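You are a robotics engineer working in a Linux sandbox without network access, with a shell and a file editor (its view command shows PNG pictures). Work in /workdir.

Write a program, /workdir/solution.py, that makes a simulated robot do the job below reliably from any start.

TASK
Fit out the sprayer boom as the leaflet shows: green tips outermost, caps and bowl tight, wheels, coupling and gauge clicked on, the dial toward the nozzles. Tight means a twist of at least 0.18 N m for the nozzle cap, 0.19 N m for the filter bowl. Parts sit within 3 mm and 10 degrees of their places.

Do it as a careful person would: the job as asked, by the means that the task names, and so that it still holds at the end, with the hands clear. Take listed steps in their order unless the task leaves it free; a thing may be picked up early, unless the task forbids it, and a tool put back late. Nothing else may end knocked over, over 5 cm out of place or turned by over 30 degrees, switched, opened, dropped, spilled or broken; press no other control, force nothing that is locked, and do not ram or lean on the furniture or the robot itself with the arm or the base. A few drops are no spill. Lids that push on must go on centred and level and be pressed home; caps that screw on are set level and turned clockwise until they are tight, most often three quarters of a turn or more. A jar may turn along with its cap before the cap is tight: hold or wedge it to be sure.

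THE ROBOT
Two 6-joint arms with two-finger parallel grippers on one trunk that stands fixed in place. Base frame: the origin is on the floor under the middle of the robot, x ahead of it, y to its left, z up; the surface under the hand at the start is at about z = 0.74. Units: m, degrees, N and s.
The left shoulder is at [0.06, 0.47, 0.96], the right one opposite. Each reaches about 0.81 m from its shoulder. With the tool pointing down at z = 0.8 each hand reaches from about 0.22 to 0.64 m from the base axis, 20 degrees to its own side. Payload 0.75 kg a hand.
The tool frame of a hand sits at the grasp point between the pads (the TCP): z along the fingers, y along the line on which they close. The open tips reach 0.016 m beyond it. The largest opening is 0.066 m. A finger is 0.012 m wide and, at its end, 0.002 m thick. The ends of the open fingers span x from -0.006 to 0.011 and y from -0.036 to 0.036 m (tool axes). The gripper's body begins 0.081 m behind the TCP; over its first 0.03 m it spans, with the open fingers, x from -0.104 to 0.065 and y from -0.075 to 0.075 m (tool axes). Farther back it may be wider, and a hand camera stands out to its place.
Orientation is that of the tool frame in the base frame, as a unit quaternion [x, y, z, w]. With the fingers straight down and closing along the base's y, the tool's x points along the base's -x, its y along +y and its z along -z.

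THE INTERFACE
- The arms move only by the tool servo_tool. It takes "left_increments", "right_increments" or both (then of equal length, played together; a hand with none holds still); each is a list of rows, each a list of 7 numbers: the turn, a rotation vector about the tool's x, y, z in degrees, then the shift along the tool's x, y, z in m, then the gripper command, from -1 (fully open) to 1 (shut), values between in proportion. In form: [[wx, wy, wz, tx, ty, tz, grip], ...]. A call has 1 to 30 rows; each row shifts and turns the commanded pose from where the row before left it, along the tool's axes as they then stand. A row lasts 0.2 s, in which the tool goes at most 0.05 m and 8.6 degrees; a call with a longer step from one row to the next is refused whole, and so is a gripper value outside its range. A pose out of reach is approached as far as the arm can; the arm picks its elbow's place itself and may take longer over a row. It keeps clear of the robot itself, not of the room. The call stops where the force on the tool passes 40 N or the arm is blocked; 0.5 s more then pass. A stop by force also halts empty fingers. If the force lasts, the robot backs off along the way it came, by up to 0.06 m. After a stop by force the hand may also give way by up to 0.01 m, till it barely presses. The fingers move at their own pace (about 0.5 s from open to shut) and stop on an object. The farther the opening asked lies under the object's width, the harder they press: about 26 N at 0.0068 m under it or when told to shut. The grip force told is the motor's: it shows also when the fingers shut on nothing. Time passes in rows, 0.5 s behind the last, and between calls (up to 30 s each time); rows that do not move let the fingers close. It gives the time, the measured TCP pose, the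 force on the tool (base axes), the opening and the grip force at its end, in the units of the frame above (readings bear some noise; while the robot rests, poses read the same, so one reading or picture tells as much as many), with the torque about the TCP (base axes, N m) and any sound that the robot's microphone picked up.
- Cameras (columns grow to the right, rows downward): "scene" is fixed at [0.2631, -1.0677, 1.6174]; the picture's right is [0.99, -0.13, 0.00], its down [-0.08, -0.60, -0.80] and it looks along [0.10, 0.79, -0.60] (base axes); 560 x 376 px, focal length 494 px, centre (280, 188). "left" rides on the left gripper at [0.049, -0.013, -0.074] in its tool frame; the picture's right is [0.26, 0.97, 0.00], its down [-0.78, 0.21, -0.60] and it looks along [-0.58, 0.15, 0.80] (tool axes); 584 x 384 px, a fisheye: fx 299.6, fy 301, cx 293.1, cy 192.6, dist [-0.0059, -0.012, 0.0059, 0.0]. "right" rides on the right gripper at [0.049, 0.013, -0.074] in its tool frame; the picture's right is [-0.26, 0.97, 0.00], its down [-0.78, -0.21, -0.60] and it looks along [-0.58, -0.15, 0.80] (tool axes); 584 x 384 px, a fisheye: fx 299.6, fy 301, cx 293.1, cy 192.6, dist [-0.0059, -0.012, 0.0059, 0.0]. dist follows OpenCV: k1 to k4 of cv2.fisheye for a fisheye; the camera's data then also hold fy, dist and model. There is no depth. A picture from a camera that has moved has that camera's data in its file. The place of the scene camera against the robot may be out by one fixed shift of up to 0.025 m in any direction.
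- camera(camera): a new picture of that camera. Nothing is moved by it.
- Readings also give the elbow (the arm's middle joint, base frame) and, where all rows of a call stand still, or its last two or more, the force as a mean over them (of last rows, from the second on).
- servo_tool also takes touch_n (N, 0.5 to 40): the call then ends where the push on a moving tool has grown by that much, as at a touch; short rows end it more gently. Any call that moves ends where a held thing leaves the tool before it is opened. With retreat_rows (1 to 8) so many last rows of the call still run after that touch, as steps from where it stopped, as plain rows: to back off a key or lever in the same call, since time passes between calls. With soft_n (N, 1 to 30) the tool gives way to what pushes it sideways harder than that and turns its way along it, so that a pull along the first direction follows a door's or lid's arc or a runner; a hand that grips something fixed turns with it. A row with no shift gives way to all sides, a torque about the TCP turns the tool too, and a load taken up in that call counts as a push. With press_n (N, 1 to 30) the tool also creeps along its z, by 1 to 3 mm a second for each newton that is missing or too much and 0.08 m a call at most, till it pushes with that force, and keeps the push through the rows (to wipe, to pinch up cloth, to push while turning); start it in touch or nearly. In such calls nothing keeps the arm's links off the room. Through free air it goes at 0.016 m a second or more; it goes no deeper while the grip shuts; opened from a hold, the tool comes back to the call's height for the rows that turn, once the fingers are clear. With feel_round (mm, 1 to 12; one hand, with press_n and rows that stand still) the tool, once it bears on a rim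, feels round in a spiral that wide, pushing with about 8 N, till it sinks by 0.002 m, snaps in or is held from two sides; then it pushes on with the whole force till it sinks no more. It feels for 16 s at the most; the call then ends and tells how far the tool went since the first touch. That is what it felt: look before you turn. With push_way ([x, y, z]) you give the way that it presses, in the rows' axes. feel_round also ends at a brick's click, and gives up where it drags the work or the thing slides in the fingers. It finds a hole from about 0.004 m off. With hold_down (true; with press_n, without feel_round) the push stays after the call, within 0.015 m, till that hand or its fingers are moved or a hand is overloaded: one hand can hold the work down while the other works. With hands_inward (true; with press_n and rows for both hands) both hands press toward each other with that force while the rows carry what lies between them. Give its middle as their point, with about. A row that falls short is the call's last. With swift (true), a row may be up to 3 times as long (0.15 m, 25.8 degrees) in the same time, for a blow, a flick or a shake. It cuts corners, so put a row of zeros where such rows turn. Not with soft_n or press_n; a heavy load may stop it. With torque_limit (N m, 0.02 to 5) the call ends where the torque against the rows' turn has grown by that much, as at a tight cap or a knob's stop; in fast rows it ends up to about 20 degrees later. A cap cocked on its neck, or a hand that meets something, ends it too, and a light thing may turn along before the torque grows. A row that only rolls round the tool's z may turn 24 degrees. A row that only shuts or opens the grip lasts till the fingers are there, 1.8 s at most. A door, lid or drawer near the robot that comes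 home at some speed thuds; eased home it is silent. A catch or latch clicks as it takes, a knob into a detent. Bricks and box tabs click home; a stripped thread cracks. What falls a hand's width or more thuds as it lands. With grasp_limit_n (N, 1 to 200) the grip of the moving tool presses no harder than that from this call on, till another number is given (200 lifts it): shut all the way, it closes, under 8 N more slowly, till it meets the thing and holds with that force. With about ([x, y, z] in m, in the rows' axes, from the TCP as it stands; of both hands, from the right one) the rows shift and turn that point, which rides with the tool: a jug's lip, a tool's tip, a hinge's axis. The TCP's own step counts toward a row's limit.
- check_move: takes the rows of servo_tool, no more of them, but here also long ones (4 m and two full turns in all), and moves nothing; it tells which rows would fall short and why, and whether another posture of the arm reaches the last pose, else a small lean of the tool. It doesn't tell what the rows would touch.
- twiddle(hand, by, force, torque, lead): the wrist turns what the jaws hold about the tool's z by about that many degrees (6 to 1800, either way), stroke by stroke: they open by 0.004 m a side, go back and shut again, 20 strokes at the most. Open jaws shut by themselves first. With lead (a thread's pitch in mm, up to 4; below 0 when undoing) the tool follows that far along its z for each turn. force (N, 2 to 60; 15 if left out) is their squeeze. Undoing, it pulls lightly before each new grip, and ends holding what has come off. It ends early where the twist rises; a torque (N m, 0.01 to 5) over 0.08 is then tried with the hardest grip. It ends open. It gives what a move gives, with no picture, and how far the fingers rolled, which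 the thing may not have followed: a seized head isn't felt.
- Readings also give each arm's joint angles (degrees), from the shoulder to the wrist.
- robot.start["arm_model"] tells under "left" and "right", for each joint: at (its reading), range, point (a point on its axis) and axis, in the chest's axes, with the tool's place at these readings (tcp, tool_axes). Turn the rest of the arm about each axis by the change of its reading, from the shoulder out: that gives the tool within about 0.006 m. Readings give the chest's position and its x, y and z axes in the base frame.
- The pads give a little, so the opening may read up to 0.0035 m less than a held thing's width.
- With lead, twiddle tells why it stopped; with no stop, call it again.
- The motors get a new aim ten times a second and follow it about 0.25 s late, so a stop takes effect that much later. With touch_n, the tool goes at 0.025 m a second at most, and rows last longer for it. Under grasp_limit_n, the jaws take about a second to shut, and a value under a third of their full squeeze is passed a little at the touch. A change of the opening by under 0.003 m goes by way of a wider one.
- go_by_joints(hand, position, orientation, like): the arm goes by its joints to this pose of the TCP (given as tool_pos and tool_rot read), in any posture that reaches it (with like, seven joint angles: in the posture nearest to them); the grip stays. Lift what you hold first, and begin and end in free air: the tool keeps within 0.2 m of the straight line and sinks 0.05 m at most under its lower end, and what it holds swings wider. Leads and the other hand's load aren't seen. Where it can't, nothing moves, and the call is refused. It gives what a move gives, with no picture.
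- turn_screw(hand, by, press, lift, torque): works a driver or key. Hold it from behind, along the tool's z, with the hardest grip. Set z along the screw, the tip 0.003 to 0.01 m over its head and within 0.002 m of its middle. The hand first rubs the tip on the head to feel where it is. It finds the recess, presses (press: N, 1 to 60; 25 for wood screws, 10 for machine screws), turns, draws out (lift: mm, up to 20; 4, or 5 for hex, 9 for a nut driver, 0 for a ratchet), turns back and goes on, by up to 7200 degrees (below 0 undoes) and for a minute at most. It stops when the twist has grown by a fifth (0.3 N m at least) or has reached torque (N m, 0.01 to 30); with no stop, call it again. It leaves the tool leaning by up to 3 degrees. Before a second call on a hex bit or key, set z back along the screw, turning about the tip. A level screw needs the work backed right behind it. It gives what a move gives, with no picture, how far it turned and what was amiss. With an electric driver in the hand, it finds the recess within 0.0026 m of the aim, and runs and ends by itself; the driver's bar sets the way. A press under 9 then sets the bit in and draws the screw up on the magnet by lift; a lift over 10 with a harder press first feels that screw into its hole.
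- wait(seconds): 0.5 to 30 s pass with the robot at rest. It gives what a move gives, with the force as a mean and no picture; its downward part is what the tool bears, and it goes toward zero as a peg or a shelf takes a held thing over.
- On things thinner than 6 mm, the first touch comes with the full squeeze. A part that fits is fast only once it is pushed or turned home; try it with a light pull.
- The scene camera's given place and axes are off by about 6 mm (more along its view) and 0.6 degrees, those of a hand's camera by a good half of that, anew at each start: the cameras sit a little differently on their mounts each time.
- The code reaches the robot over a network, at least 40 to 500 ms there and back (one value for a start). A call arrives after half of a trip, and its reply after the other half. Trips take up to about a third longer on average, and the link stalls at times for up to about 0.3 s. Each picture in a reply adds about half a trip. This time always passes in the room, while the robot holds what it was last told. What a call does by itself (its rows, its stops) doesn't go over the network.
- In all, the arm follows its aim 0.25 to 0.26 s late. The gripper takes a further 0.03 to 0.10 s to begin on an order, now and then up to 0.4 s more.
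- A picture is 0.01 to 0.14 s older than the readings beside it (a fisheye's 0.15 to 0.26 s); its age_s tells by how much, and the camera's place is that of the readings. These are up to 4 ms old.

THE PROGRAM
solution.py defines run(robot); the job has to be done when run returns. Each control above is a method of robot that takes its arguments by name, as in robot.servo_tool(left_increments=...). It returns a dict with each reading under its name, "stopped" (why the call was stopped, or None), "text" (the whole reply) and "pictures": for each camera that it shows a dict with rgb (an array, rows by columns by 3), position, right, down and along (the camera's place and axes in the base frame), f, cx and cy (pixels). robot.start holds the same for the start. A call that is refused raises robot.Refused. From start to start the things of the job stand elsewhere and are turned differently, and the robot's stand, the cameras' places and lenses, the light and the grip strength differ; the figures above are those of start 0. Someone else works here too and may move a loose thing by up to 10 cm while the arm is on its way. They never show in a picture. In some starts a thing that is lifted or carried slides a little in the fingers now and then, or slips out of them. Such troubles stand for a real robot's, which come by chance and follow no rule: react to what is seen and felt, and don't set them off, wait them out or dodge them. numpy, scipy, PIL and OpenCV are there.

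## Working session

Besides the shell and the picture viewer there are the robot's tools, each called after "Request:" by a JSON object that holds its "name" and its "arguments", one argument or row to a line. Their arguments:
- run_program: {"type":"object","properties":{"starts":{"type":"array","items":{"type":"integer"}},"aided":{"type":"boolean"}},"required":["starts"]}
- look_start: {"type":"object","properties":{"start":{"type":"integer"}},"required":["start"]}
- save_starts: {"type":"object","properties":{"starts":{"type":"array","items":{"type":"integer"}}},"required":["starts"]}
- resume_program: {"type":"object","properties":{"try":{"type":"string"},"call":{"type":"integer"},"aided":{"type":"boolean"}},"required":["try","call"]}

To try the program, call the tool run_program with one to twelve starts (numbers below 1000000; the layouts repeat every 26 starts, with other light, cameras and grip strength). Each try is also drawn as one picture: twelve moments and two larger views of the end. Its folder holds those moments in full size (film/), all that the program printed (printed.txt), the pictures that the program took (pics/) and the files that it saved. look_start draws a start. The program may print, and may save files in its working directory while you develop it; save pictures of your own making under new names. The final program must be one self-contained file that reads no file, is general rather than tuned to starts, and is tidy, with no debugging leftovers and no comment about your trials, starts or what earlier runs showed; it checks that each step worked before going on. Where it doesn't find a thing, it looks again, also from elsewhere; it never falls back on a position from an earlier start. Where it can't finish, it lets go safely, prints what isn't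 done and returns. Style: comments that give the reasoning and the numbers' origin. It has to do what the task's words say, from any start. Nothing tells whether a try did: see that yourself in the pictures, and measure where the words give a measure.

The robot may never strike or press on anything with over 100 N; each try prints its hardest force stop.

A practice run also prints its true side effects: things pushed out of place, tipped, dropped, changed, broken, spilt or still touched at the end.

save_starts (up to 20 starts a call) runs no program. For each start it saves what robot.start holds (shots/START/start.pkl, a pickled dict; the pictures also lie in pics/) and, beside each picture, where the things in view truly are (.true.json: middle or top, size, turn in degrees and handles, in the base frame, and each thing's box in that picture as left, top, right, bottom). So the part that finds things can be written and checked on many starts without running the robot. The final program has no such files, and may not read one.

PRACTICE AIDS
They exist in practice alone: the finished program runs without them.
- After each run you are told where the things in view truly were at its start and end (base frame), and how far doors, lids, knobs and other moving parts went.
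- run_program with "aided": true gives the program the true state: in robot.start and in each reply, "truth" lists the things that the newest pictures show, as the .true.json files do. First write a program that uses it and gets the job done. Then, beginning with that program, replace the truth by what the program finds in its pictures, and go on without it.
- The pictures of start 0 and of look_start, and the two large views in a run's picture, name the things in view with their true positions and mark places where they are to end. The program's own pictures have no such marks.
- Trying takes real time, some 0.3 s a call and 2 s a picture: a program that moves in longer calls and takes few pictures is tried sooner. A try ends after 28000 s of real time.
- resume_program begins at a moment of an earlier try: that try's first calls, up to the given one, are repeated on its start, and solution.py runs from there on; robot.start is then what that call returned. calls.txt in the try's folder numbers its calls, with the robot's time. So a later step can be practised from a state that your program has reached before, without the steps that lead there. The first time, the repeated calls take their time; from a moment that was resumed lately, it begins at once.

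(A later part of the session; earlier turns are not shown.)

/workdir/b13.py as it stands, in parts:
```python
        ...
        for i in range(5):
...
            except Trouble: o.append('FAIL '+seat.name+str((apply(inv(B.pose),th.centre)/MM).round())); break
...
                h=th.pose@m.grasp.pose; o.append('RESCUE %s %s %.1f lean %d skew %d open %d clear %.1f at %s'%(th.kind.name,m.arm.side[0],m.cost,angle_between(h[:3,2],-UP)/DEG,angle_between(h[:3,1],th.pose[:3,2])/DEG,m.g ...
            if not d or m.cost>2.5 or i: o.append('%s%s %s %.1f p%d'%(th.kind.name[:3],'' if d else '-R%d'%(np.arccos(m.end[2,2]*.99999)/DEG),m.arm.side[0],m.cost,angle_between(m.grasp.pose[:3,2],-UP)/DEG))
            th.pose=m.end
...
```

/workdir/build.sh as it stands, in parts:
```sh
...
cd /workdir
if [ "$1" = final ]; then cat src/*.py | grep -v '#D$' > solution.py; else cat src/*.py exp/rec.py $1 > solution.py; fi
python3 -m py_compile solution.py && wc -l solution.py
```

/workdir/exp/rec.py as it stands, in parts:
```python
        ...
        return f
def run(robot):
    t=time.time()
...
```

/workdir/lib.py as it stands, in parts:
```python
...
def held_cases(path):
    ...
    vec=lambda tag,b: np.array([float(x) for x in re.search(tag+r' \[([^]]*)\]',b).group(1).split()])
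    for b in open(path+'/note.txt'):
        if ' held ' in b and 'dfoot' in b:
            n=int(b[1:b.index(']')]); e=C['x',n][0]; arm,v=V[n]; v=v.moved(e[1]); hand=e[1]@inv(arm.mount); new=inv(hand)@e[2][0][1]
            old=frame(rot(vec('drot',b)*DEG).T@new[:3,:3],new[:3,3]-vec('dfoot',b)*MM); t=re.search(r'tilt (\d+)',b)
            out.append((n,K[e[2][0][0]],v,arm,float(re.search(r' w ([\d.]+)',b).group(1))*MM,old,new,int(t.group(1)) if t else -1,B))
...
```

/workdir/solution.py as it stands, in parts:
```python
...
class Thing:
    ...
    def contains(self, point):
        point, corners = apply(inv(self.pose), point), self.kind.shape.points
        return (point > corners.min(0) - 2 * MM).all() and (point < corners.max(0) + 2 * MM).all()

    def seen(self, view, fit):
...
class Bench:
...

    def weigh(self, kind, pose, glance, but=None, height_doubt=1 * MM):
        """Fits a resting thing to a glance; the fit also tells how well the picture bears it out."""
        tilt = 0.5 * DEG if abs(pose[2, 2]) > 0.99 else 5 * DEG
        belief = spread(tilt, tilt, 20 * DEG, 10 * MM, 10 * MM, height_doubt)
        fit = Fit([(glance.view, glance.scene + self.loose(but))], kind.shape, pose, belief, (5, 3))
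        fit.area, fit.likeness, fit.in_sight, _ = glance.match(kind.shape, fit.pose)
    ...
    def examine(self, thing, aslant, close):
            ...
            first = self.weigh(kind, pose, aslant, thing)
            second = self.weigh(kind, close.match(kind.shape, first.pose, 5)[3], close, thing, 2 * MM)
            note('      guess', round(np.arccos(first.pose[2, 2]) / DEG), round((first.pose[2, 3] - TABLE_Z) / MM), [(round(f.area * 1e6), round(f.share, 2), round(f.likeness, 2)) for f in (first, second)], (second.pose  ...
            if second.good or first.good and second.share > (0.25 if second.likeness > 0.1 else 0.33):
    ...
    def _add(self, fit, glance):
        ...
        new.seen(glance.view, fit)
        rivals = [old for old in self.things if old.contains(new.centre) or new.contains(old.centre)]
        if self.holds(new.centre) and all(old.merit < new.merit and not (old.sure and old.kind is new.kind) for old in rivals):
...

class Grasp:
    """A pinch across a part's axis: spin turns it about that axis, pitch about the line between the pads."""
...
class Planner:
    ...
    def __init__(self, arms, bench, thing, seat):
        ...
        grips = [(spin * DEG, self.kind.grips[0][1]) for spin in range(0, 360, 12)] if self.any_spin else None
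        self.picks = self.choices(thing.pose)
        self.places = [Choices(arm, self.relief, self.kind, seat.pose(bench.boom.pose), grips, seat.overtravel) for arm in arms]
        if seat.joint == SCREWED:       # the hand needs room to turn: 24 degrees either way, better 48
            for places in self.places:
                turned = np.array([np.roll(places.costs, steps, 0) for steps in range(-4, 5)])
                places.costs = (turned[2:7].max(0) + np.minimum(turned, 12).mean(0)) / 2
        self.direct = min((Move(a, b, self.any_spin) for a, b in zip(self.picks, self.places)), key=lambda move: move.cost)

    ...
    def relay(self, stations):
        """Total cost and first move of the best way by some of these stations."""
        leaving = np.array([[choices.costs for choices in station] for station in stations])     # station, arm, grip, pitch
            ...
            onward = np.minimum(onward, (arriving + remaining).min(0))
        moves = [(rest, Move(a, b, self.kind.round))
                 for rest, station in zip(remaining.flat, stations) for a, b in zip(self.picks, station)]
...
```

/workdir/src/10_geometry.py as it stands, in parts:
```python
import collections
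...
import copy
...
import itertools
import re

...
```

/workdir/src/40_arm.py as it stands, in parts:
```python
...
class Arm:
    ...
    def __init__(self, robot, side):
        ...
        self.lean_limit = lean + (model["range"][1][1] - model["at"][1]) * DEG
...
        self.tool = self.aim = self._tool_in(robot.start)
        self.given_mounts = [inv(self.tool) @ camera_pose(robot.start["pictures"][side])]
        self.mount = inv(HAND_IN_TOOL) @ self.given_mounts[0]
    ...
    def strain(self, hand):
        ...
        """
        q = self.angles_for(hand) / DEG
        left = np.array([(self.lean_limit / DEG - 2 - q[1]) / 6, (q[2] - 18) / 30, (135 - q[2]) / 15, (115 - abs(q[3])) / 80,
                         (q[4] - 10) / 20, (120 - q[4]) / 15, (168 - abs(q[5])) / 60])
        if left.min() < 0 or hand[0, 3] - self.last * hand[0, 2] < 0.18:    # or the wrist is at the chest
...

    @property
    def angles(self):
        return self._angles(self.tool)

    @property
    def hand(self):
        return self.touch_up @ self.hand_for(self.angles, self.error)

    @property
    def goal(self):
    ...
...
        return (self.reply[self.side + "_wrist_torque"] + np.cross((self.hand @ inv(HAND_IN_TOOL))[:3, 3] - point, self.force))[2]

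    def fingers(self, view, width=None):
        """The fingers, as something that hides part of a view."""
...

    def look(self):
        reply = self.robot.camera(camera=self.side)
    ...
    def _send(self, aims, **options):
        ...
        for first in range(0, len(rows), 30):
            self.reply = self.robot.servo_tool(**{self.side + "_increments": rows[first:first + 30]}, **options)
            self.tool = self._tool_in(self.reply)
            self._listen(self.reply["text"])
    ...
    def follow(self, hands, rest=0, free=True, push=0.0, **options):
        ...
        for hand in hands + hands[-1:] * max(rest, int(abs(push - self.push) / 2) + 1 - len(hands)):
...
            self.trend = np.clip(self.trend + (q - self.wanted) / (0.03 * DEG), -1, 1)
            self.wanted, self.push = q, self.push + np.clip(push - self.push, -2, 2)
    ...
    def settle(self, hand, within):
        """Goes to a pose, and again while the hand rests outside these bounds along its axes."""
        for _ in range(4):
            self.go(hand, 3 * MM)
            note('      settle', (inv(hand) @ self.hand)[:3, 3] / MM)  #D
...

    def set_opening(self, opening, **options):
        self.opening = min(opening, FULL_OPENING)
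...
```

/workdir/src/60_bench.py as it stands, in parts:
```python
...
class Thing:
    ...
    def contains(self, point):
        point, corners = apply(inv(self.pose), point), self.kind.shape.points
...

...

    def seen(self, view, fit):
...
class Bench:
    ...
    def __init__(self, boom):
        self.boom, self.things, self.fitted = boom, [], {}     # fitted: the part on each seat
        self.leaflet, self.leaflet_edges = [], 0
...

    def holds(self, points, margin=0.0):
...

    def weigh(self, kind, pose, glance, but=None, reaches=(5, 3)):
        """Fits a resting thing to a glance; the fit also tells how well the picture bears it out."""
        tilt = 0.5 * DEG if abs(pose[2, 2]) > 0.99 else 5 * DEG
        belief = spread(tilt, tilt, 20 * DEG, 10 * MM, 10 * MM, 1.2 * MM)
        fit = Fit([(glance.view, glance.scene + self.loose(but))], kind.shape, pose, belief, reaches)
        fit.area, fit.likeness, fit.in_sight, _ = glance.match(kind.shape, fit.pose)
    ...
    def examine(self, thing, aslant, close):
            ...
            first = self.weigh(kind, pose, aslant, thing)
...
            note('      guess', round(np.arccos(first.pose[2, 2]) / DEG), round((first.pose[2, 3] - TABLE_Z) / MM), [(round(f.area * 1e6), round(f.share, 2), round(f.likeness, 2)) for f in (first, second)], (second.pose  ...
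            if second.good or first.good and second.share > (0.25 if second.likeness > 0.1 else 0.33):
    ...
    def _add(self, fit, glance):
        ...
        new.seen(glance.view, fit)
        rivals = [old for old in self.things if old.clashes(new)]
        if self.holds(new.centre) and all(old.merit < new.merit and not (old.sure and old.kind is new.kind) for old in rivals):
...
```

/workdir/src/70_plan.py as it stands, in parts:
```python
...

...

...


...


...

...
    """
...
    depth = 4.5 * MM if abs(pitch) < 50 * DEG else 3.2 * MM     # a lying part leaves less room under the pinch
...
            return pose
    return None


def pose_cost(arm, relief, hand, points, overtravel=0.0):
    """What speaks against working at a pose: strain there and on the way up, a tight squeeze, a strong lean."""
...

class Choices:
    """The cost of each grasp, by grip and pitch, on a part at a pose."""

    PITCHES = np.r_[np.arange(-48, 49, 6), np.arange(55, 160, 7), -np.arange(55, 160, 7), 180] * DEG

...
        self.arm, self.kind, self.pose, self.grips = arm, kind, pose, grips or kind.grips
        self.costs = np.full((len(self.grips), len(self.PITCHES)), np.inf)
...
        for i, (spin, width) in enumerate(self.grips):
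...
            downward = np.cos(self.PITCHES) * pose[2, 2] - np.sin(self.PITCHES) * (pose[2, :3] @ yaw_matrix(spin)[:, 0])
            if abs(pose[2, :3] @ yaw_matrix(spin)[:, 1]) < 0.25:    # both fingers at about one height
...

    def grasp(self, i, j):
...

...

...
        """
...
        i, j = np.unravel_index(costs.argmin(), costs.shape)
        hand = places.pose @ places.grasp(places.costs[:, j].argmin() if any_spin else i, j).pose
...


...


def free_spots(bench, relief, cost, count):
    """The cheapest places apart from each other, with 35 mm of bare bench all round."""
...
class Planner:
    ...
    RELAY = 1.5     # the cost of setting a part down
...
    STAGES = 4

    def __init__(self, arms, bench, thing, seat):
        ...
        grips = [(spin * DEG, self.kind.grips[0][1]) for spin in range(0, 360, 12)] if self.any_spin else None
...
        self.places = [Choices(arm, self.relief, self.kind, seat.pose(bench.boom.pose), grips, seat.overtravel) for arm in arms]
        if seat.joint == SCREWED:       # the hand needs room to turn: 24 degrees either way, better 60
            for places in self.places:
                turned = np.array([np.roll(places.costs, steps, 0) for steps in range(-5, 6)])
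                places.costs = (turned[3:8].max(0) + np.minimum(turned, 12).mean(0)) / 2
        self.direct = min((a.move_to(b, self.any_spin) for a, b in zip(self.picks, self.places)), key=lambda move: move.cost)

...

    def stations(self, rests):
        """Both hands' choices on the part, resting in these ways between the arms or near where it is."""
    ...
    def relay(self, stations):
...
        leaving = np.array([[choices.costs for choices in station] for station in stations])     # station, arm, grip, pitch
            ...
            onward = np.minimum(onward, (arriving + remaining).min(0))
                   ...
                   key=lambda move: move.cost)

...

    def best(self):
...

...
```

```bash
cd /workdir && mkdir -p bak && cp -r src bak/src_012 && cat > ed1.py <<'E'
from edit import *
sub(G,"import copy\nimport itertools\n","import collections\nimport contextlib\nimport copy\nimport functools\nimport itertools\n")
# --- arm
sub(A,"""            q = self.angles_for(hand)
            q[1], q[2] = min(q[1], self.lean_limit - 1.2 * DEG), max(q[2], 12 * DEG)
""","""            q = np.clip(self.angles_for(hand), *self.bounds)
""")
sub(A,"""        self.tool = self.aim = self._tool_in(robot.start)
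""","""        self.bounds = np.array([(-170, -90, 16, -170, 0, -173), (170, self.lean_limit / DEG - 1.2, 170, 170, 124, 173)]) * DEG
        self.tool = self.aim = self._tool_in(robot.start)
""")
sub(A,"""    def fingers(self, view, width=None):""",'''    @property
    def force(self):
        return np.array(self.reply[self.side + "_contact_force"])

    def torque_about(self, point):
        """The twist on the hand about an upright axis, counter-clockwise."""
        return (self.reply[self.side + "_wrist_torque"] + np.cross(self.tool[:3, 3] - point, self.force))[2]

    def fingers(self, view, width=None):''')
sub(A,"np.cross(self.tool[:3, 3] - point, self.force)","np.cross((self.hand @ inv(HAND_IN_TOOL))[:3, 3] - point, self.force)")
# --- bench
sub(BE,"""            second = self.weigh(kind, close.match(kind.shape, first.pose, 5)[3], close, thing, 2 * MM)
""","""            second = max((self.weigh(kind, start, close, thing, (8, 5, 3)) for start in
                          (first.pose, close.match(kind.shape, first.pose, round(60 * MM / kind.shape.radius))[3])),
                         key=lambda fit: fit.share + fit.likeness)
""")
sub(BE,"but=None, height_doubt=1 * MM):","but=None, reaches=(5, 3)):")
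sub(BE,"10 * MM, 10 * MM, height_doubt)","10 * MM, 10 * MM, 1.2 * MM)")
sub(BE,"kind.shape, pose, belief, (5, 3))","kind.shape, pose, belief, reaches)")
sub(BE,"""        self.leaflet, self.leaflet_edges = [], 0
""","""        self.leaflet, self.leaflet_edges = [], 0
        self.letdowns = []      # hand poses at which a grasp came to nothing
""")
sub(BE,"""        return (point > corners.min(0) - 2 * MM).all() and (point < corners.max(0) + 2 * MM).all()
""",'''        return ((point > corners.min(0) - 2 * MM) & (point < corners.max(0) + 2 * MM)).all(-1).any()

    def clashes(self, other):
        """Whether the two would fill the same room. Parts may stand in the racks' holes."""
        if self.kind.grips or other.kind.grips:
            return self.contains(other.centre) or other.contains(self.centre)
        return self.contains(0.8 * apply(other.pose, other.kind.shape.points) + 0.2 * other.centre)
''')
sub(BE,"if old.contains(new.centre) or new.contains(old.centre)]","if old.clashes(new)]")
# --- planner
span(PL,"class Grasp:","def pose_cost",'''SPARE = 8 * MM      # of opening, on the way in and out

Grasp = collections.namedtuple("Grasp", "pose width opening")       # pose: the hand's, in the part's frame
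Move = collections.namedtuple("Move", "cost arm grasp end")         # end: the part's pose, or None for anywhere


def between_fingers(points, margin):
    """Which points, given in the hand's frame, the closing fingers would sweep over or come near."""
    x, _, z = points.T
    return (z < margin) & (x > 0.35 * z - 5 * MM - margin) & (x < 5 * MM - 0.2 * z + margin)


@functools.lru_cache(None)
def pinch_pose(kind, pitch):
    """A hand that pinches a part across its axis, pitched about the line between the pads.

    It moves up the axis as far as it must to clear a flange; None if that takes it off the part.
    """
    wider = kind.shape.points[kind.round & (abs(kind.shape.points[:, 1]) > kind.grips[0][1] / 2 + 1.5 * MM)]
    depth = 4.5 * MM if abs(pitch) < 50 * DEG else 3.2 * MM     # a lying part leaves less room under the pinch
    for height in np.arange(kind.pinch, kind.height + 0.5 * MM, 0.5 * MM):
        pose = frame(facing(0, pitch), UP * height) @ shift(UP * depth)
        if not between_fingers(apply(inv(pose), wider), 2.2 * MM).any():
            return pose
    return None


''')
span(PL,"class Choices:","def free_spots",'''class Choices:
    """The cost of each grasp, by grip and pitch, on a part at a pose."""

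    PITCHES = np.r_[np.arange(-48, 49, 6), np.arange(55, 160, 7), -np.arange(55, 160, 7), 180] * DEG

    def __init__(self, arm, relief, kind, pose, grips=None, overtravel=0.0, letdowns=()):
        self.arm, self.kind, self.pose, self.grips = arm, kind, pose, grips or kind.grips
        self.costs = np.full((len(self.grips), len(self.PITCHES)), np.inf)
        possible = [pinch_pose(kind, pitch) is not None for pitch in self.PITCHES]
        for i, (spin, width) in enumerate(self.grips):
            points = hand_skin(width + SPARE)
            downward = np.cos(self.PITCHES) * pose[2, 2] - np.sin(self.PITCHES) * (pose[2, :3] @ yaw_matrix(spin)[:, 0])
            if abs(pose[2, :3] @ yaw_matrix(spin)[:, 1]) < 0.25:    # both fingers at about one height
                for j in np.flatnonzero((downward > np.cos(80 * DEG)) & possible):
                    hand = pose @ self.grasp(i, j).pose
                    self.costs[i, j] = pose_cost(arm, relief, hand, points, overtravel) + distaste(hand, letdowns)

    def grasp(self, i, j):
        spin, width = self.grips[i]
        return Grasp(frame(yaw_matrix(spin)) @ pinch_pose(self.kind, self.PITCHES[j]), width, width + SPARE)

    def move_to(self, places, any_spin):
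        """The best way to take the part to other choices' pose with one grasp.

        If it may end turned anyhow about its axis, the two ends need only share their pitch.
        """
        costs = self.costs + (places.costs.min(0) if any_spin else places.costs)
        i, j = np.unravel_index(costs.argmin(), costs.shape)
        hand = places.pose @ places.grasp(places.costs[:, j].argmin() if any_spin else i, j).pose
        return Move(costs[i, j], self.arm, self.grasp(i, j), hand @ inv(self.grasp(i, j).pose))


def distaste(hand, letdowns):
    """A cost for being like grasps that have failed, so that the next try differs."""
    return sum(2.5 * max(0.0, 1 - norm(rotvec(hand @ inv(other))) / (50 * DEG))
               for other in letdowns if norm((hand - other)[:3, 3]) < 15 * MM)


''')
span(PL,"        self.picks = self.choices(thing.pose)","        self.places =",'''        sunk = bench.ground(thing.centre) - apply(thing.pose, self.kind.shape.points)[:, 2].min()
        self.start = raised(thing.pose, sunk if 0 < sunk < 5 * MM else 0)
        self.picks = [Choices(arm, self.relief, self.kind, self.start, letdowns=bench.letdowns) for arm in arms]
''')
sub(PL,"self.direct = min((Move(a, b, self.any_spin) for a, b in","self.direct = min((a.move_to(b, self.any_spin) for a, b in")
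sub(PL,"""the hand needs room to turn: 24 degrees either way, better 48""","the hand needs room to turn: 24 degrees either way, better 60")
sub(PL,"for steps in range(-4, 5)])","for steps in range(-5, 6)])")
sub(PL,"turned[2:7]","turned[3:8]")
span(PL,"        moves = [(rest, Move(","# ---------------------------------------------------------------- the leaflet's steps",'''        return min((move._replace(cost=rest + move.cost) for rest, station in zip(remaining.flat, stations)
                    for a, b in zip(self.picks, station) for move in [a.move_to(b, self.kind.round)]),
                   key=lambda move: move.cost)

    def rescues(self, arm):
        """Any pinches that would get a hemmed-in part out: high or low on it, shallow, askew or end to end."""
        shape, axis = self.kind.shape, self.start[:3, 2]
        surface = apply(self.start, np.unique(np.concatenate(
            [shape.edges(yaw_matrix(a)[:, 0])[0] for a in np.arange(0, 180, 20) * DEG]), axis=0))
        leans = [lean for lean in grid(*[np.arange(-63, 64, 7) * DEG] * 2, [0]) if norm(lean) < 65 * DEG]
        for lean, heading in itertools.product(leans, np.arange(0, 360, 10) * DEG):
            turn = rot(lean) @ facing(heading)
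            # The pads square the part up, which would tip a standing one but only swings a lying one round.
            skew = abs(wrap(angle_between(turn[:, 1], axis), 90 * DEG)) / ((7 if self.thing.standing else 18) * DEG)
            if skew > 2 or arm.strain(frame(turn, self.thing.centre)) == np.inf:
                continue
            for share, depth in itertools.product((0.3, 0.5, 0.7, 0.9), (1.5 * MM, 4 * MM)):
                hand = frame(turn, apply(self.start, UP * share * self.kind.height)) @ shift(UP * depth)
                points = apply(inv(hand), surface)
                surely, maybe = (points[between_fingers(points, margin), 1] for margin in (-2 * MM, 1.5 * MM))
                if len(surely) and np.ptp(maybe) < FULL_OPENING - 6 * MM:
                    hand, opening = hand @ shift(EY * (maybe.min() + maybe.max()) / 2), np.ptp(maybe) + 5 * MM
                    cost = pose_cost(arm, self.relief, hand, hand_skin(opening))
                    if cost < np.inf:
                        cost += skew ** 2 + (np.ptp(maybe) - np.ptp(surely)) / MM + 2 * MM / depth
                        yield Move(self.RESCUE + cost + distaste(hand, self.bench.letdowns), arm,
                                   Grasp(inv(self.start) @ hand, None, opening), None)

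    def best(self):
        """The next move; it is self.direct if it ends at the seat."""
        move, stations = self.direct, []
        for good_enough, rests in ((self.RELAY + 1, self.kind.rests[:1]), (6, self.kind.rests[1:] * (not self.thing.standing))):
            if move.cost > good_enough and rests:
                stations += self.stations([rest for rest in rests if rest[2, 2] > -0.9])
                move = min(move, self.relay(stations), key=lambda move: move.cost)
        if move.cost > self.RESCUE + 2:
            move = min([move, *(way for arm in self.arms for way in self.rescues(arm))], key=lambda move: move.cost)
        if move.cost == np.inf:
            raise Trouble(f"no hand gets at the {self.kind.name}")
        return move


''')
sub(PL,'''        """Total cost and first move of the best way by some of these stations."""''','''        """The first move of the best way by some of these stations, with the cost of the whole way."""''')
sub(PL,"    STAGES = 4\n","    RESCUE = 10     # and of first having to fish it out anyhow\n    STAGES = 4\n")
sub(PL,'''        self.name = f"{kind.name} at''','''        self.name = f"{kind.name} at''')
E
python3 ed1.py && python3 - <<'E'
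from edit import *
sub('b13.py',"try: m,d=Planner(arms,be,th,seat).best()","try: pl=Planner(arms,be,th,seat); m=pl.best(); d=m is pl.direct")
sub('b13.py',"            if not d or m.cost>2.5","""            if m.end is None:
                h=th.pose@m.grasp.pose; o.append('RESCUE %s %s %.1f lean %d skew %d open %d clear %.1f at %s'%(th.kind.name,m.arm.side[0],m.cost,angle_between(h[:3,2],-UP)/DEG,angle_between(h[:3,1],th.pose[:3,2])/DEG,m.grasp.opening/MM,pl.relief.clearance(apply(h,hand_skin(m.grasp.opening)))/MM,(m.grasp.pose[:3,3]/MM).round())); break
            if not d or m.cost>2.5""")
sub('b13.py',"m.grasp.pitch/DEG","angle_between(m.grasp.pose[:3,2],-UP)/DEG")
E
export OMP_NUM_THREADS=1; (python3 b13.py 4 12 1 2 > o1.txt 2>&1 & python3 b13.py 5 17 18 25 > o2.txt 2>&1; wait); cat o1.txt o2.txt
```

```text
4 24 s str r 6.1 p48 | RESCUE red tip l 20.1 lean 28 skew 92 open 17 clear 0.0 at [ 2.  1. 16.] | RESCUE red tip l 16.8 lean 9 skew 81 open 17 clear 3.0 at [-0. -0. 18.] | gre-R0 l 3.2 p29 | gre r 0.2 p0 | cou-R0 r 2.1 p0 | cou l 0.4 p11
12 30 s str-R0 l 8.8 p48 | str r 0.9 p5 | RESCUE red tip r 18.8 lean 19 skew 88 open 16 clear 1.5 at [ 0.  0. 19.] | LYING[ 0.83  0.48 -0.29][101.  95.   9.] | FAIL green tip at -150 mm along the boom[101.  95.   9.] | NONE cap at -150 mm along the boom | gau-R0 r 5.0 p36 | gau r 0.3 p11 | cou-R0 r 2.2 p5 | cou l 0.4 p11
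1 22 s str-R0 l 3.4 p24 | str r 0.9 p0 | gre l 3.4 p42 | LYING[-0.83 -0.48 -0.29][-55. 217.   9.] | red-R39 l 11.9 p83 | red l 0.8 p24 | red r 5.0 p42 | gre r 7.7 p24 | cap-R0 l 5.9 p42 | cap r 0.5 p0 | cou-R0 r 2.2 p0 | cou l 0.4 p11
2 19 s str l 3.1 p36 | fil-R0 r 2.4 p0 | fil l 0.6 p17 | val r 4.2 p42 | cou-R0 r 2.0 p0 | cou l 0.3 p0
5 41 s str l 6.3 p48 | LYING[ 0.83  0.48 -0.29][ 25. 306.   9.] | RESCUE green tip l 11.4 lean 14 skew 78 open 25 clear 6.0 at [ 3. -1.  9.] | cap-R0 l 2.2 p0 | cap r 0.5 p0 | fil-R0 r 2.2 p0 | fil l 0.4 p17 | fil-R0 r 2.4 p0 | fil l 0.7 p17 | gau r 2.6 p29
17 20 s val-R0 r 3.8 p36 | val l 0.2 p0 | gau-R0 r 2.2 p5 | gau l 0.5 p17 | RESCUE coupling r 15.3 lean 46 skew 92 open 19 clear 6.0 at [ 1.  3. 39.]
18 35 s str-R0 l 2.9 p17 | str r 0.9 p0 | str r 5.8 p42 | LYING[ 0.94 -0.17 -0.29][ 13. 252.   9.] | red-R106 l 7.8 p111 | red-R39 r 5.0 p76 | red r 0.8 p17 | gre r 2.8 p24 | cap-R0 l 2.3 p5 | cap r 0.5 p0 | cap-R0 l 2.2 p5 | cap r 0.5 p0
25 13 s fil-R0 r 2.0 p5 | fil l 0.2 p5 | fil-R0 r 2.0 p5 | fil l 0.3 p5 | cou-R0 r 2.1 p11 | cou l 0.3 p5
```

```bash
cd /workdir && export OMP_NUM_THREADS=1 && cat > c9.py <<'E'
from b13 import *
ims=[]
for s,sel in ((12,lambda t:not t.standing),(4,lambda t:t.kind is RED_TIP and t.centre[0]>B.pose[0,3]+.04)):
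    arms,B,be,V=world(s); th=[t for t in be.things if sel(t)][0]
    print(s,B.pose[:3,3],rotvec(B.pose)[2]/DEG,th.centre,[norm(level(th.centre-a.shoulder)) for a in arms],[p[:3,3] for _,p in be.leaflet],[(t.kind.name,(apply(inv(B.pose),t.centre)/MM).round()) for t in be.things if norm(t.centre-th.centre)<.11])
    a,v=min(((a,v) for a,v in V if v.shows(v.project(th.centre),30) and v.expect(v.project(th.centre)[None],[a.fingers(v),(BOOM,B.pose)])[0][0]>norm(v.eye-th.centre)),key=lambda av:norm(av[1].eye-th.centre))
    ims.append(crop(v,[th.solid],th.centre,.25,500,str(s)))
save('a.png',montage(ims,2))
E
python3 c9.py
```

```text
12 [ 0.47 -0.08  0.74] -0.13009897394463885 [0.57 0.01 0.75] [np.float64(0.687070156546255), np.float64(0.7063581488903802)] [array([ 0.69, -0.09,  0.74])] [('strainer', array([130., 191.,  14.])), ('strainer', array([165.,  99.,  14.])), ('green tip', array([101.,  95.,   9.])), ('red tip', array([15., 72., 21.]))]
4 [ 0.48 -0.08  0.74] 0.3931984148726897 [0.55 0.05 0.76] [np.float64(0.6452430752351501), np.float64(0.7180280884569408)] [array([ 0.67, -0.15,  0.74])] [('strainer', array([148.,  51.,  14.])), ('green tip', array([158., 172.,  11.])), ('red tip', array([-3., 75., 21.])), ('red tip', array([ 77., 129.,  21.]))]
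```

View /workdir/v/a.png

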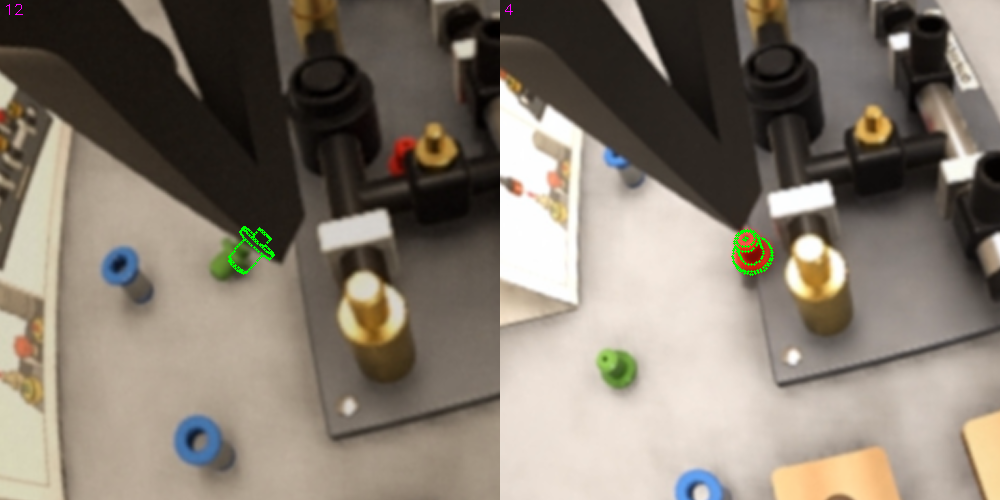

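```bash
cd /workdir && export OMP_NUM_THREADS=1 && cat > c10.py <<'E'
from b13 import *
arms,B,be,V=world(12); th=[t for t in be.things if not t.standing][0]
T=truth(12); t=min(T,key=lambda t:norm(t['centre']-th.centre)); off=np.median([min((q['centre']-x.centre for q in T),key=norm) for x in be.things],0)
print(t['centre']-th.centre,off); base=shift(level(t['centre']-th.centre-off))@th.pose
be.things=[x for x in be.things if x.kind not in(STRAINER,RED_TIP)]
be.fitted={q:Thing(q.kind,q.pose(B.pose)) for q in SEATS[:7]}
for d in (0,-3):
    th.pose=shift(EX*d*MM)@base; pl=Planner(arms,be,th,SEATS[7])
    for a in arms:
        t0=time.time(); R=sorted(pl.rescues(a),key=lambda m:m.cost); print(a.side,len(R),round(time.time()-t0))
        for m in R[:3]:
            h=th.pose@m.grasp.pose; print('%.1f strain %.1f lean %d skew %d open %d clear %.1f at %s'%(m.cost,a.strain(h),angle_between(h[:3,2],-UP)/DEG,angle_between(h[:3,1],th.pose[:3,2])/DEG,m.grasp.opening/MM,pl.relief.clearance(apply(h,hand_skin(m.grasp.opening)))/MM,(m.grasp.pose[:3,3]/MM).round()),(a.angles_for(h)/DEG).round())
E
python3 c10.py
```

```text
[ 0.01  0.   -0.  ] [-0.  0. -0.]
left 10 3
24.2 strain 1.2 lean 29 skew 61 open 24 clear 1.5 at [ 1. -1.  7.] [-40.  79.  27.  -3.  45. -50.]
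32.1 strain 1.2 lean 37 skew 165 open 28 clear 0.0 at [ 1. -2. 12.] [ -34.   77.   35.  -32.   40. -157.]
32.1 strain 1.2 lean 37 skew 165 open 28 clear 0.0 at [ 1. -1. 11.] [ -34.   77.   36.  -32.   40. -156.]
right 1 2
32.2 strain 2.0 lean 40 skew 72 open 24 clear 0.0 at [ 1.  2. 12.] [ 40.  79.  32.  22.  31. 163.]
left 7 3
32.1 strain 1.1 lean 37 skew 165 open 28 clear 0.0 at [ 1. -2. 12.] [ -35.   76.   37.  -33.   39. -156.]
32.1 strain 1.0 lean 37 skew 165 open 28 clear 0.0 at [ 1. -1. 11.] [ -35.   76.   37.  -33.   39. -156.]
32.2 strain 1.8 lean 31 skew 167 open 28 clear 0.0 at [ 1. -1. 11.] [ -36.   78.   30.  -20.   46. -158.]
right 0 3
```

```bash
cd /workdir && cat > ed2.py <<'E'
from edit import *
sub(PL,"(7 if self.thing.standing else 18)","(7 if self.thing.standing else 22)")
sub(A,"""            self.reply = self.robot.servo_tool(**{self.side + "_increments": rows[first:first + 30]}, **options)
""","""            self.reply = self.robot.servo_tool(**{self.side + "_increments": rows[first:first + 30]}, **options)
""")
span(A,"        for _ in range(4):\n            self.go(hand, 3 * MM)","    def set_opening",'''        for again in range(4):
            self.go(hand, 3 * MM)
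            miss = (inv(hand) @ self.hand)[:3, 3]
            note('      settle', miss / MM, self.force)  #D
            if (abs(miss) < within).all():
                break
            if again and norm(miss) > 6 * MM:
                self.relax()
                raise Trouble(f"the {self.side} hand has met something")

''')
sub(J,"""        self.in_hand, self.carried = inv(arm.hand) @ thing.pose, False
""","""        self.in_hand, self.width, self.carried = inv(arm.hand) @ thing.pose, grasp.width, False
        self.pinch = UP * apply(grasp.pose, -4 * MM * UP)[2]    # the point of its axis between the pads
""")
sub(J,"""self.arm.reply[self.arm.side + '_grip_force'], 'pinch', apply(self.in_hand, UP * self.kind.pinch) / MM)  #D
""","""self.arm.reply[self.arm.side + '_grip_force'], 'pinch', apply(self.in_hand, self.pinch) / MM)  #D
        self.width = self.width or max(self.arm.width, 9 * MM)      # a rescue is content with any hold
""")
sub(J,"self.arm.width - self.grasp.width <","self.arm.width - self.width <")
span(J,"    def look(self):","class Job(Crew):",'''    def look(self, trust=1.2):
        """Measures how the part sits between the fingers.

        A far slide is believed only if it explains the picture better by the factor trust, as shade can mimic one.
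        """
        self.check()
        arm, shape, pinch, axis = self.arm, self.kind.shape, apply(self.in_hand, self.pinch), self.in_hand[:3, 2]
        if abs(axis[1]) > 0.3:      # pinched askew, just to be laid elsewhere
            return
        glance = self.crew.glance(arm, [(shape, self.pose)])
        # The pads centre the part and square it up; it can only slide between them, pivot in the pinch and roll.
        hand = arm.hand
        pose = hand @ shift(-EY * pinch[1]) @ turn_about(pinch, swing(axis, axis * [1, 0, 1])) @ self.in_hand
        axes = np.kron(np.eye(2), hand[:3, :3].T)
        axes[:3, :3] = np.cross(hand[:3, 1], pose[:3, 2]), hand[:3, 1], pose[:3, 2]
        belief = axes.T @ spread(2 * DEG, 4 * DEG, 6 * DEG, 1.5 * MM, 0.5 * MM, 1.5 * MM) @ axes

        def fitted(start):
            return Fit([(glance.view, glance.scene)], shape, start, belief, (12, 6, 3), self.pinch)

        def merit(fit):
            distance = norm(apply(fit.pose, shape.centre) - glance.view.eye)
            return max(0, glance.match(shape, fit.pose)[0]) / distance ** 2 * fit.share ** 0.3

        fit = fitted(pose)
        slid = max((fitted(raised(turn_about(apply(hand, pinch), rot(hand[:3, 1] * turn * DEG)) @ pose, -drop * MM))
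                    for turn, drop in ((0, 5), (0, 10), (18, 2), (-18, 2), (40, 2), (-40, 2))), key=merit)
        note('      slid?', round(fit.share, 2), round(slid.share, 2), round(merit(slid) / (merit(fit) + 1e-9), 2))  #D
        if merit(slid) > trust * merit(fit) and slid.share > fit.share:
            fit = fitted(slid.pose)
        new = inv(hand) @ fit.pose  #D
        note('    held', round(fit.share, 2), 'w', arm.width / MM, 'pinch', apply(new, self.pinch) / MM, 'dfoot', (new - self.in_hand)[:3, 3] / MM, 'drot', rotvec(new @ inv(self.in_hand)) / DEG, true(apply(fit.pose, shape.centre)))  #D
        keep(glance.view, Thing(self.kind, fit.pose))  #D
        if fit.share < 0.17:
            raise Trouble(f"the picture does not show how the {self.kind.name} is held")
        self.in_hand = inv(hand) @ fit.pose


class Screwing:
    """Screws a held part down, stroke by stroke. Turns count clockwise from how it was set on.

    The hand often has to lean, so it circles the thread's axis instead of rolling about its own.
    """

    WIDE = 52 * MM      # an opening that clears the bowl and a cap's wings
    STEP = 12 * DEG     # a seated thread gains 0.03 N m a degree, so no step can strip it
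    FREE, TIGHT = 0.1, 0.21     # N m: the most that a running thread shows, and a little over the task's twist

    def __init__(self, hold, seat, end):
        self.hold, self.arm, self.relief = hold, hold.arm, hold.crew.relief()
        self.pose, self.midway = raised(end, hold.height_over(end)), raised(end, seat.proud / 2)
        self.hand_turn, self.turned = 0.0, 0.0
        self.friction = []      # torques read while nothing resisted: the joints' own friction

    def hand_at(self, turn):
        return self.hold.hand_for(self.pose @ frame(yaw_matrix(-turn)))

    def room(self, sense):
        """The turn up to which the arm and the boom let the hand go, clockwise (1) or back (-1)."""
        costs = np.array([pose_cost(self.arm, self.relief, self.hand_at(sense * turn * DEG), hand_skin(self.WIDE), 5 * MM)
                          for turn in range(6, 121, 6)])
        return sense * 6 * DEG * np.cumprod(costs < min(21, costs[:4].max() + 1.5)).sum()

    def turn_to(self, turn, step, **options):
        turns = np.linspace(self.hand_turn, turn, int(abs(turn - self.hand_turn) / step) + 2)[1:]
        self.hand_turn = turn
        return self.arm.follow([self.hand_at(turn) for turn in turns], **options)

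    def stroke(self):
        """Turns in steps, lightly pressed so that the thread takes, until it resists; gives the highest twist.

        Pads that slip walk off the part sideways, which also ends the stroke.
        """
        way, place, twists = self.room(1) - self.hand_turn, self.hold.pose[:3, 3], [0.0]
        count = max(2, int(np.ceil(way / self.STEP)))
        for _ in range(count):
            moved = self.turn_to(self.hand_turn + way / count, 5 * DEG, free=False, push=4)
            torque = self.arm.torque_about(self.pose[:3, 3])
            twists.append(torque - np.median(self.friction[-5:] or [torque]))
            if twists[-1] < self.FREE:
                self.friction.append(torque)
                self.turned += way / count
            note('    step', round(self.hand_turn / DEG), round(self.turned / DEG), 'twist', twists[-1], 'T', torque, self.arm.reply[self.arm.side + '_wrist_torque'][2], 'F', self.arm.force, 'w', self.arm.width / MM, 'drift', (self.hold.pose[:3, 3] - place) / MM)  #D
            if (not moved or twists[-1] > self.TIGHT or min(twists[-2:]) > self.FREE
                    or norm(level(self.hold.pose[:3, 3] - place)) > 4.5 * MM):
                break
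        return max(twists[-2:])

    def regrip(self):
        """Opens, swings back and grips again: a cap clear of its wings or, if that leaves no stroke, on their ends."""
        hold, arm = self.hold, self.arm
        arm.relax()
        arm.set_opening(self.WIDE)
        if hold.kind is CAP or self.turned > 900 * DEG: arm.look(); note('    yaw', round((rotvec(self.pose)[2] - self.turned) / DEG), true(apply(self.pose, hold.kind.shape.centre)))  #D
        self.pose, hold.in_hand, hold.width = self.midway, inv(hold.grasp.pose), hold.grasp.width
        starts = np.arange(self.room(-1), self.room(1) - 14 * DEG, 3 * DEG)
        if hold.kind is CAP:
            wings = self.pose[:3, :3] @ yaw_matrix(-self.turned)[:, 0]
            along = np.array([abs(self.hand_at(turn)[:3, 1] @ wings) for turn in starts])
            between, on_ends = starts[along < np.sin(38 * DEG)], starts[along > np.cos(6 * DEG)]
            starts, hold.width = (between, hold.width) if len(between) else (on_ends, np.ptp(CAP.shape.points[:, 0]))
        if len(starts) == 0:
            raise Trouble(f"there is no room to turn the {hold.kind.name}")
        self.turn_to(starts[0] - 4 * DEG, 7 * DEG)
        self.turn_to(starts[0], 5 * DEG)
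        self.friction = self.friction[-2:] + [arm.torque_about(self.pose[:3, 3])]
        note('    regrip', round(starts[0] / DEG), 'friction', np.array(self.friction))  #D
        if norm((arm.hand - self.hand_at(starts[0]))[:3, 3]) > 2 * MM:
            arm.settle(self.hand_at(starts[0]), 2 * MM)
        hold.grip()

    def tighten(self, limit):
        """Goes on until the part has withstood the twist in two grips in a row; gives up at a limit of turn."""
        withstood = 0
        for _ in range(45):
            before = self.turned
            tight = self.stroke() > self.TIGHT
            withstood = tight + withstood * (self.turned - before < 1.5 * self.STEP)
            if withstood == 2 or self.turned > limit:
                break
            self.regrip()
        return withstood > 0


''')
span(J,"    def inspect(self, arm, thing, hand):","    def take(self",'''    def inspect(self, arm, thing, hand=None):
        """Looks at a part and its neighbours from the side, then from over where the hand is to grip it, or another side."""
        self.last_seen, over = thing.centre, arm.hand if hand is None else self.over(hand)
        self.stand_back(arm, thing.centre, over)
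        aslant = self.glance(arm)
        if hand is None:
            self.stand_back(arm, thing.centre, arm.hand)
        else:
            self.travel(arm, over)
        close = self.glance(arm)
        before = thing.pose  #D
        self.bench.examine(thing, aslant, close)
        note('    moved', (thing.pose - before)[:3, 3] / MM, rotvec(thing.pose @ inv(before)) / DEG, 'tilt', round(angle_between(thing.pose[:3, 2], UP) / DEG), true(thing.centre))  #D
        keep(aslant.view, thing); keep(close.view, thing)  #D
        for glance in aslant, close:
            self.bench.notice(glance, but=thing)
        if thing not in self.bench.things:
            raise Trouble(f"the {thing.kind.name} is no longer where it was")

    def approach(self, thing, seat):
        """Plans a part's next move and takes the hand over it; plans anew if the close look differs."""
        for again in range(4):
            planner = Planner(self.arms, self.bench, thing, seat)
            move = planner.best()
            if move.cost == np.inf:
                if again:
                    raise Trouble(f"no hand gets at the {thing.kind.name}")
                self.inspect(min(self.arms, key=lambda arm: norm(arm.shoulder - thing.centre)), thing)
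                continue
            before, points = planner.start @ move.grasp.pose, hand_skin(move.grasp.opening)
            planned, self.tried = pose_cost(move.arm, planner.relief, before, points), [before]
            note('  pick', thing.kind.name, thing.centre, move.arm.side, 'direct' if move is planner.direct else 'rescue' if move.end is None else 'relay %d' % (angle_between(move.end[:3, 2], UP) / DEG), round(move.cost, 1), 'pitch', round(angle_between(move.grasp.pose[:3, 2], -UP) / DEG), 'lean', round(angle_between(before[:3, 2], -UP) / DEG), 'open', move.grasp.opening / MM)  #D
            self.inspect(move.arm, thing, before)
            hand = thing.pose @ move.grasp.pose
            apart, bent = norm(level((hand - before)[:3, 3])), norm(rotvec(hand @ inv(before)))
            cost = pose_cost(move.arm, self.relief(thing), raised(hand, max(0, (before - hand)[2, 3])), points)
            # In a tight spot the pictures' own scatter changes the verdict, so there a second plan stands.
            if apart < 10 * MM and bent < 15 * DEG and (cost < planned + 6 or again and apart < 2 * MM and planned > 5):
                return move, move is planner.direct
        raise Trouble(f"the pictures disagree on how the {thing.kind.name} rests")

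''')
span(J,"""            if direct:
                return move.end
""","    def let_go(self):",'''            if direct:
                return move.end
            if move.end is None:
                self.put_away()
            else:
                self.lower(self.carry(move.end, 15 * MM))
        raise Trouble(f"the {thing.kind.name} does not stay as it is set down")

    def carry(self, pose, height, any_spin=True):
        """Takes the held part to a height over a pose, and sees whether it has slid on the way.

        Gives that pose, turned about the upright if a slide calls for it.
        """
        hold, relief = self.hold, self.relief()
        for _ in range(3):
            spins = np.arange(-180, 180, 12) * DEG if any_spin else np.zeros(1)
            poses = [turn_about(apply(pose, hold.kind.shape.centre), yaw_matrix(spin)) @ pose for spin in spins]
            costs = [hold.cost_at(raised(pose, 3 * MM), relief) for pose in poses] + abs(spins) / (12 * DEG)
            if costs.min() == np.inf:
                break
            pose = poses[costs.argmin()]
            hand = hold.hand_for(raised(pose, height))
            self.travel(hold.arm, hand, hold.points)
            hold.look()
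            if norm(rotvec(hold.hand_for(pose) @ inv(hand))) < 6 * DEG:
                return pose
        raise Trouble(f"the {hold.kind.name} has slid too far in the fingers")

    def lower(self, pose):
        """Down until the bench holds the part back, and lets go. In free air the lag stays under 1.5 mm, the force under 2.5 N."""
        hold = self.hold
        hold.arm.settle(raised(hold.hand_for(pose), 5 * MM), 2 * MM)
        for depth in (1, 3, 5, 7):
            if hold.push(pose, -depth * MM) / (1.5 * MM) + hold.arm.force[2] / 2.5 > 2:
                break
        hold.thing.pose = pose
        self.bench.things.append(hold.thing)
        self.let_go()

    def put_away(self):
        """Lays the held part on a free spot: as it rested before if the hand can do that, else as it hangs."""
        hold, relief = self.hold, self.relief()
        spots = free_spots(self.bench, relief, lambda place: norm(place - hold.pose[:3, 3])
                           + 3 * abs(norm(place - hold.arm.shoulder) - 0.52), 6)
        for turn in hold.thing.pose[:3, :3], hold.pose[:3, :3]:
            poses = [upright(*spot[:2], yaw) @ hold.kind.laid(turn) for spot in spots for yaw in np.arange(0, 360, 20) * DEG]
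            costs = [hold.cost_at(raised(pose, 3 * MM), relief) + 3 * norm(level((pose - hold.pose)[:3, 3])) for pose in poses]
            if min(costs) < np.inf:
                pose, hold.width = poses[np.argmin(costs)], hold.arm.width
                self.travel(hold.arm, hold.hand_for(raised(pose, 20 * MM)), hold.points)
                with contextlib.suppress(Trouble):
                    hold.look()
                return self.lower(pose)
        raise Trouble(f"there is no place to lay the {hold.kind.name}")

''')
span(J,"    def insert(self, seat, end):","    def retake(",'''    def insert(self, seat, end):
        """Sets the part over its seat by a picture that shows both, and lowers it; if it catches, looks again."""
        hold = self.hold
        for _ in range(4):
            self.disturbed.add(seat)
            end = self.carry(end, seat.depth + (25 if seat.kind is CAP else 10) * MM, seat.any_spin)    # a cap has the tip to clear
            for height in (6 * MM, 3 * MM):
                hold.arm.go(hold.hand_for(raised(end, seat.depth + height)), 2.5 * MM)
                hold.state('over', end)  #D
            if self.slide_on(seat, end):
                hold.carried = False
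                return end
            hold.arm.go(raised(hold.arm.hand, seat.depth + 8 * MM - hold.height_over(end)), 3 * MM, rest=1)
            hold.look(trust=1.03)
        raise Trouble(f"the {seat.name} does not go on")

''')
sub(J,"""        if seat.has(self.boom.pose, thing.pose, seat.proud) or self.turned[seat] > 60 * DEG:
""","""        on_thread, spinning = self.turned[seat] > 60 * DEG, self.turned[seat] > seat.thread
        if (on_thread or seat.has(self.boom.pose, thing.pose, seat.proud)) and not spinning:
""")
sub(J,"""        self.insert(seat, move.end)
        return move.end
""","""        self.turned[seat] = 0.0
        return self.insert(seat, move.end)
""")
sub(J,"one that sits askew is lifted","one that sits askew or spins freely is lifted")
sub(J,"""        thing = self.bench.fitted.pop(seat)
        self.disturbed.add(seat)
        move = Planner(self.arms, self.bench, thing, seat).direct
""","""        thing = self.bench.fitted.pop(seat)
        self.disturbed.add(seat)
        move = Planner(self.arms, self.bench, thing, seat).in_place()
        self.tried = [thing.pose @ move.grasp.pose]
""")
sub(PL,"""    def stations(self, rests):""",'''    def in_place(self):
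        """The best move for a part that is on its seat already, and so keeps its spin."""
        for picks, places in zip(self.picks, self.places):
            for i, (spin, _) in enumerate(picks.grips if self.any_spin else ()):
                step = round((spin + rotvec(inv(places.pose) @ self.start)[2]) / (12 * DEG)) % len(places.grips)
                picks.costs[i] += places.costs[step]
        return min((a.move_to(b, self.any_spin) for a, b in zip(self.picks, self.places)), key=lambda move: move.cost)

    def stations(self, rests):''')
span(J,"    def sweep(self, hand","    def review(self",'''    def screw(self, seat, end):
        screwing = Screwing(self.hold, seat, end)
        try:
            if self.turned[seat]:       # it may be tight already, so the friction has to be read in the air
                screwing.regrip()
            return screwing.tighten(seat.thread - self.turned[seat])
        finally:
            self.turned[seat] += screwing.turned

    def attempt(self, seat):
        self.fast.discard(seat)
        for arm in self.arms:
            arm.latched = False
        if seat in self.bench.fitted:
            end = self.retake(seat)
        else:
            end, self.turned[seat] = self.insert(seat, self.fetch(seat)), 0.0
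        if seat.joint == LOOSE or (self.screw(seat, end) if seat.joint == SCREWED else self.click(end)):
            self.fast.add(seat)
        self.let_go()

''')
span(J,"    def tidy_up(self):",None,'''    def tidy_up(self):
        """Frees the hand after a step that went wrong, and looks at the seats that have been worked on."""
        for tries_left in range(5, -1, -1):
            try:
                if self.hold and self.hold.carried and self.hold.arm.width > 4 * MM and tries_left > 2:
                    self.put_away()
                if self.hold:
                    self.let_go()
                while self.disturbed:
                    self.review(max(self.disturbed, key=SEATS.index))
                return
            except Trouble as trouble:
                note('TROUBLE in tidy_up', trouble)  #D
                if tries_left == 0:
                    raise trouble

    def fit_out(self):
        """Takes the seats in the leaflet's order, and tries each until it is seen to be done."""
        while True:
            ready = [seat for seat in SEATS if seat not in self.done and self.tries[seat] < self.TRIES
                     and all(other in self.bench.fitted for other in seat.under)]
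            if not ready:
                return
            self.tries[ready[0]], self.tried = self.tries[ready[0]] + 1, []
            note('SEAT', ready[0].name, self.tries[ready[0]], 't', self.away[0].reply['time_s'])  #D
            try:
                self.attempt(ready[0])
            except Trouble as trouble:
                note('TROUBLE', trouble)  #D
                print(f"Setback: {trouble}.")
                self.bench.letdowns += self.tried
            self.tidy_up()


def run(robot):
    job = Job(robot)
    try:
        job.survey()
        note('surveyed', time.process_time(), job.boom.pose[:2, 3], [(t.kind.name, (apply(inv(job.boom.pose), t.centre)[:2] / MM).round().tolist()) for t in job.bench.things if not t.kind.grips])  #D
        job.fit_out()
    except (Trouble, robot.Refused) as trouble:
        print(f"Cannot go on: {trouble}.")
    with contextlib.suppress(Trouble, robot.Refused):
        if job.hold:
            job.let_go()
        for arm in job.away:
            job.park(arm)
    undone = [seat.name for seat in SEATS if seat not in job.done]
    print("Not done: " + "; ".join(undone) + "." if undone else "The boom is fitted out.")
''')
sub(J,"self.hold, self.last_seen = None, None","self.hold, self.last_seen, self.tried = None, None, []")
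sub(PL,"""        self.overtravel = 15""","""        # The most turn that it can take: the threads run half a turn and three turns, and may take a turn to catch.
        self.thread = {CAP: 700, BOWL: 1900}.get(kind, 0) * DEG
        self.overtravel = 15""")
sub(C,"""                    self.travel(arm, hand)
                    mine.append""","""                    with contextlib.suppress(Trouble):      # the view from where it stops is as good
                        self.travel(arm, hand)
                    mine.append""")
sub(C,"""            self.travel(arm, hand)
            self.bench.notice""","""            with contextlib.suppress(Trouble):
                self.travel(arm, hand)
            self.bench.notice""")
sub('exp/rec.py',"def run(robot):","main=run\ndef run(robot):")
E
python3 ed2.py && : > exp/e6.py && ./build.sh exp/e6.py
cat > c11.py <<'E'
from lib import *
# re-run examine on recorded inspect pairs
K={k.name:k for k in Bench.KINDS}
for s in sys.argv[2:]:
    path='runs/%s_start%s'%(sys.argv[1],s); arms,B,V=recal(path); C=calls(path); bad=0; tot=0
    for b in open(path+'/note.txt'):
        if ' moved ' not in b or 'tilt' not in b: continue
        n=int(b[1:b.index(']')]); e1,e2=C['x',n][:2]; m=max(k for k in V if k<n); kind=K[e1[2][0][0]]; be=Bench(B)
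        be.things=[Thing(k,B.pose@shift(np.array([x,y,0])*MM)) for k,x,y in((RACK,63,325),(RACK,-22,325),(BLOCK,62,-360))]
        first=min(i for i,q in enumerate(SEATS) if q.kind is kind); be.fitted={q:Thing(q.kind,q.pose(B.pose)) for q in SEATS[:first]}
        G=[be.glance(v,V[k][0].fingers(v,FULL_OPENING)) for k,e in((m,e1),(n,e2)) for v in [V[k][1].moved(e[1])]]
        th=Thing(kind,e1[2][0][1]); c0=th.centre; be.things.append(th); be.examine(th,*G); tot+=1
        tilt=int(re.findall(r'tilt (\d+)',b)[-1]); got=angle_between(th.pose[:3,2],UP)/DEG
        if th not in be.things or abs(got-tilt)>8 or norm(th.centre-c0)>1.5*MM: print(s,n,kind.name,th in be.things,tilt,round(got),((th.centre-c0)/MM).round(1),b.split('TRUE')[1].split('z[')[0])
    print(s,'of',tot)
E
export OMP_NUM_THREADS=1; (python3 c11.py 012 6 9 > o1.txt 2>&1 & python3 c11.py 012 7 10 11 > o2.txt 2>&1; wait); cat o1.txt o2.txt
```

```text
2158 solution.py
6 274 red tip False 107 0 [0. 0. 0.]  [19.8  5.  -2.1] 
6 of 24
9 of 28
7 of 18
10 486 cap True 0 0 [-0.1  0.2 -1.5]  [-0.4  6.4 -5.8] 
10 of 22
11 759 coupling True 0 0 [ 0.6  0.4 -2.1]  [ 2.5  2.  -1.8] 
11 of 24
```

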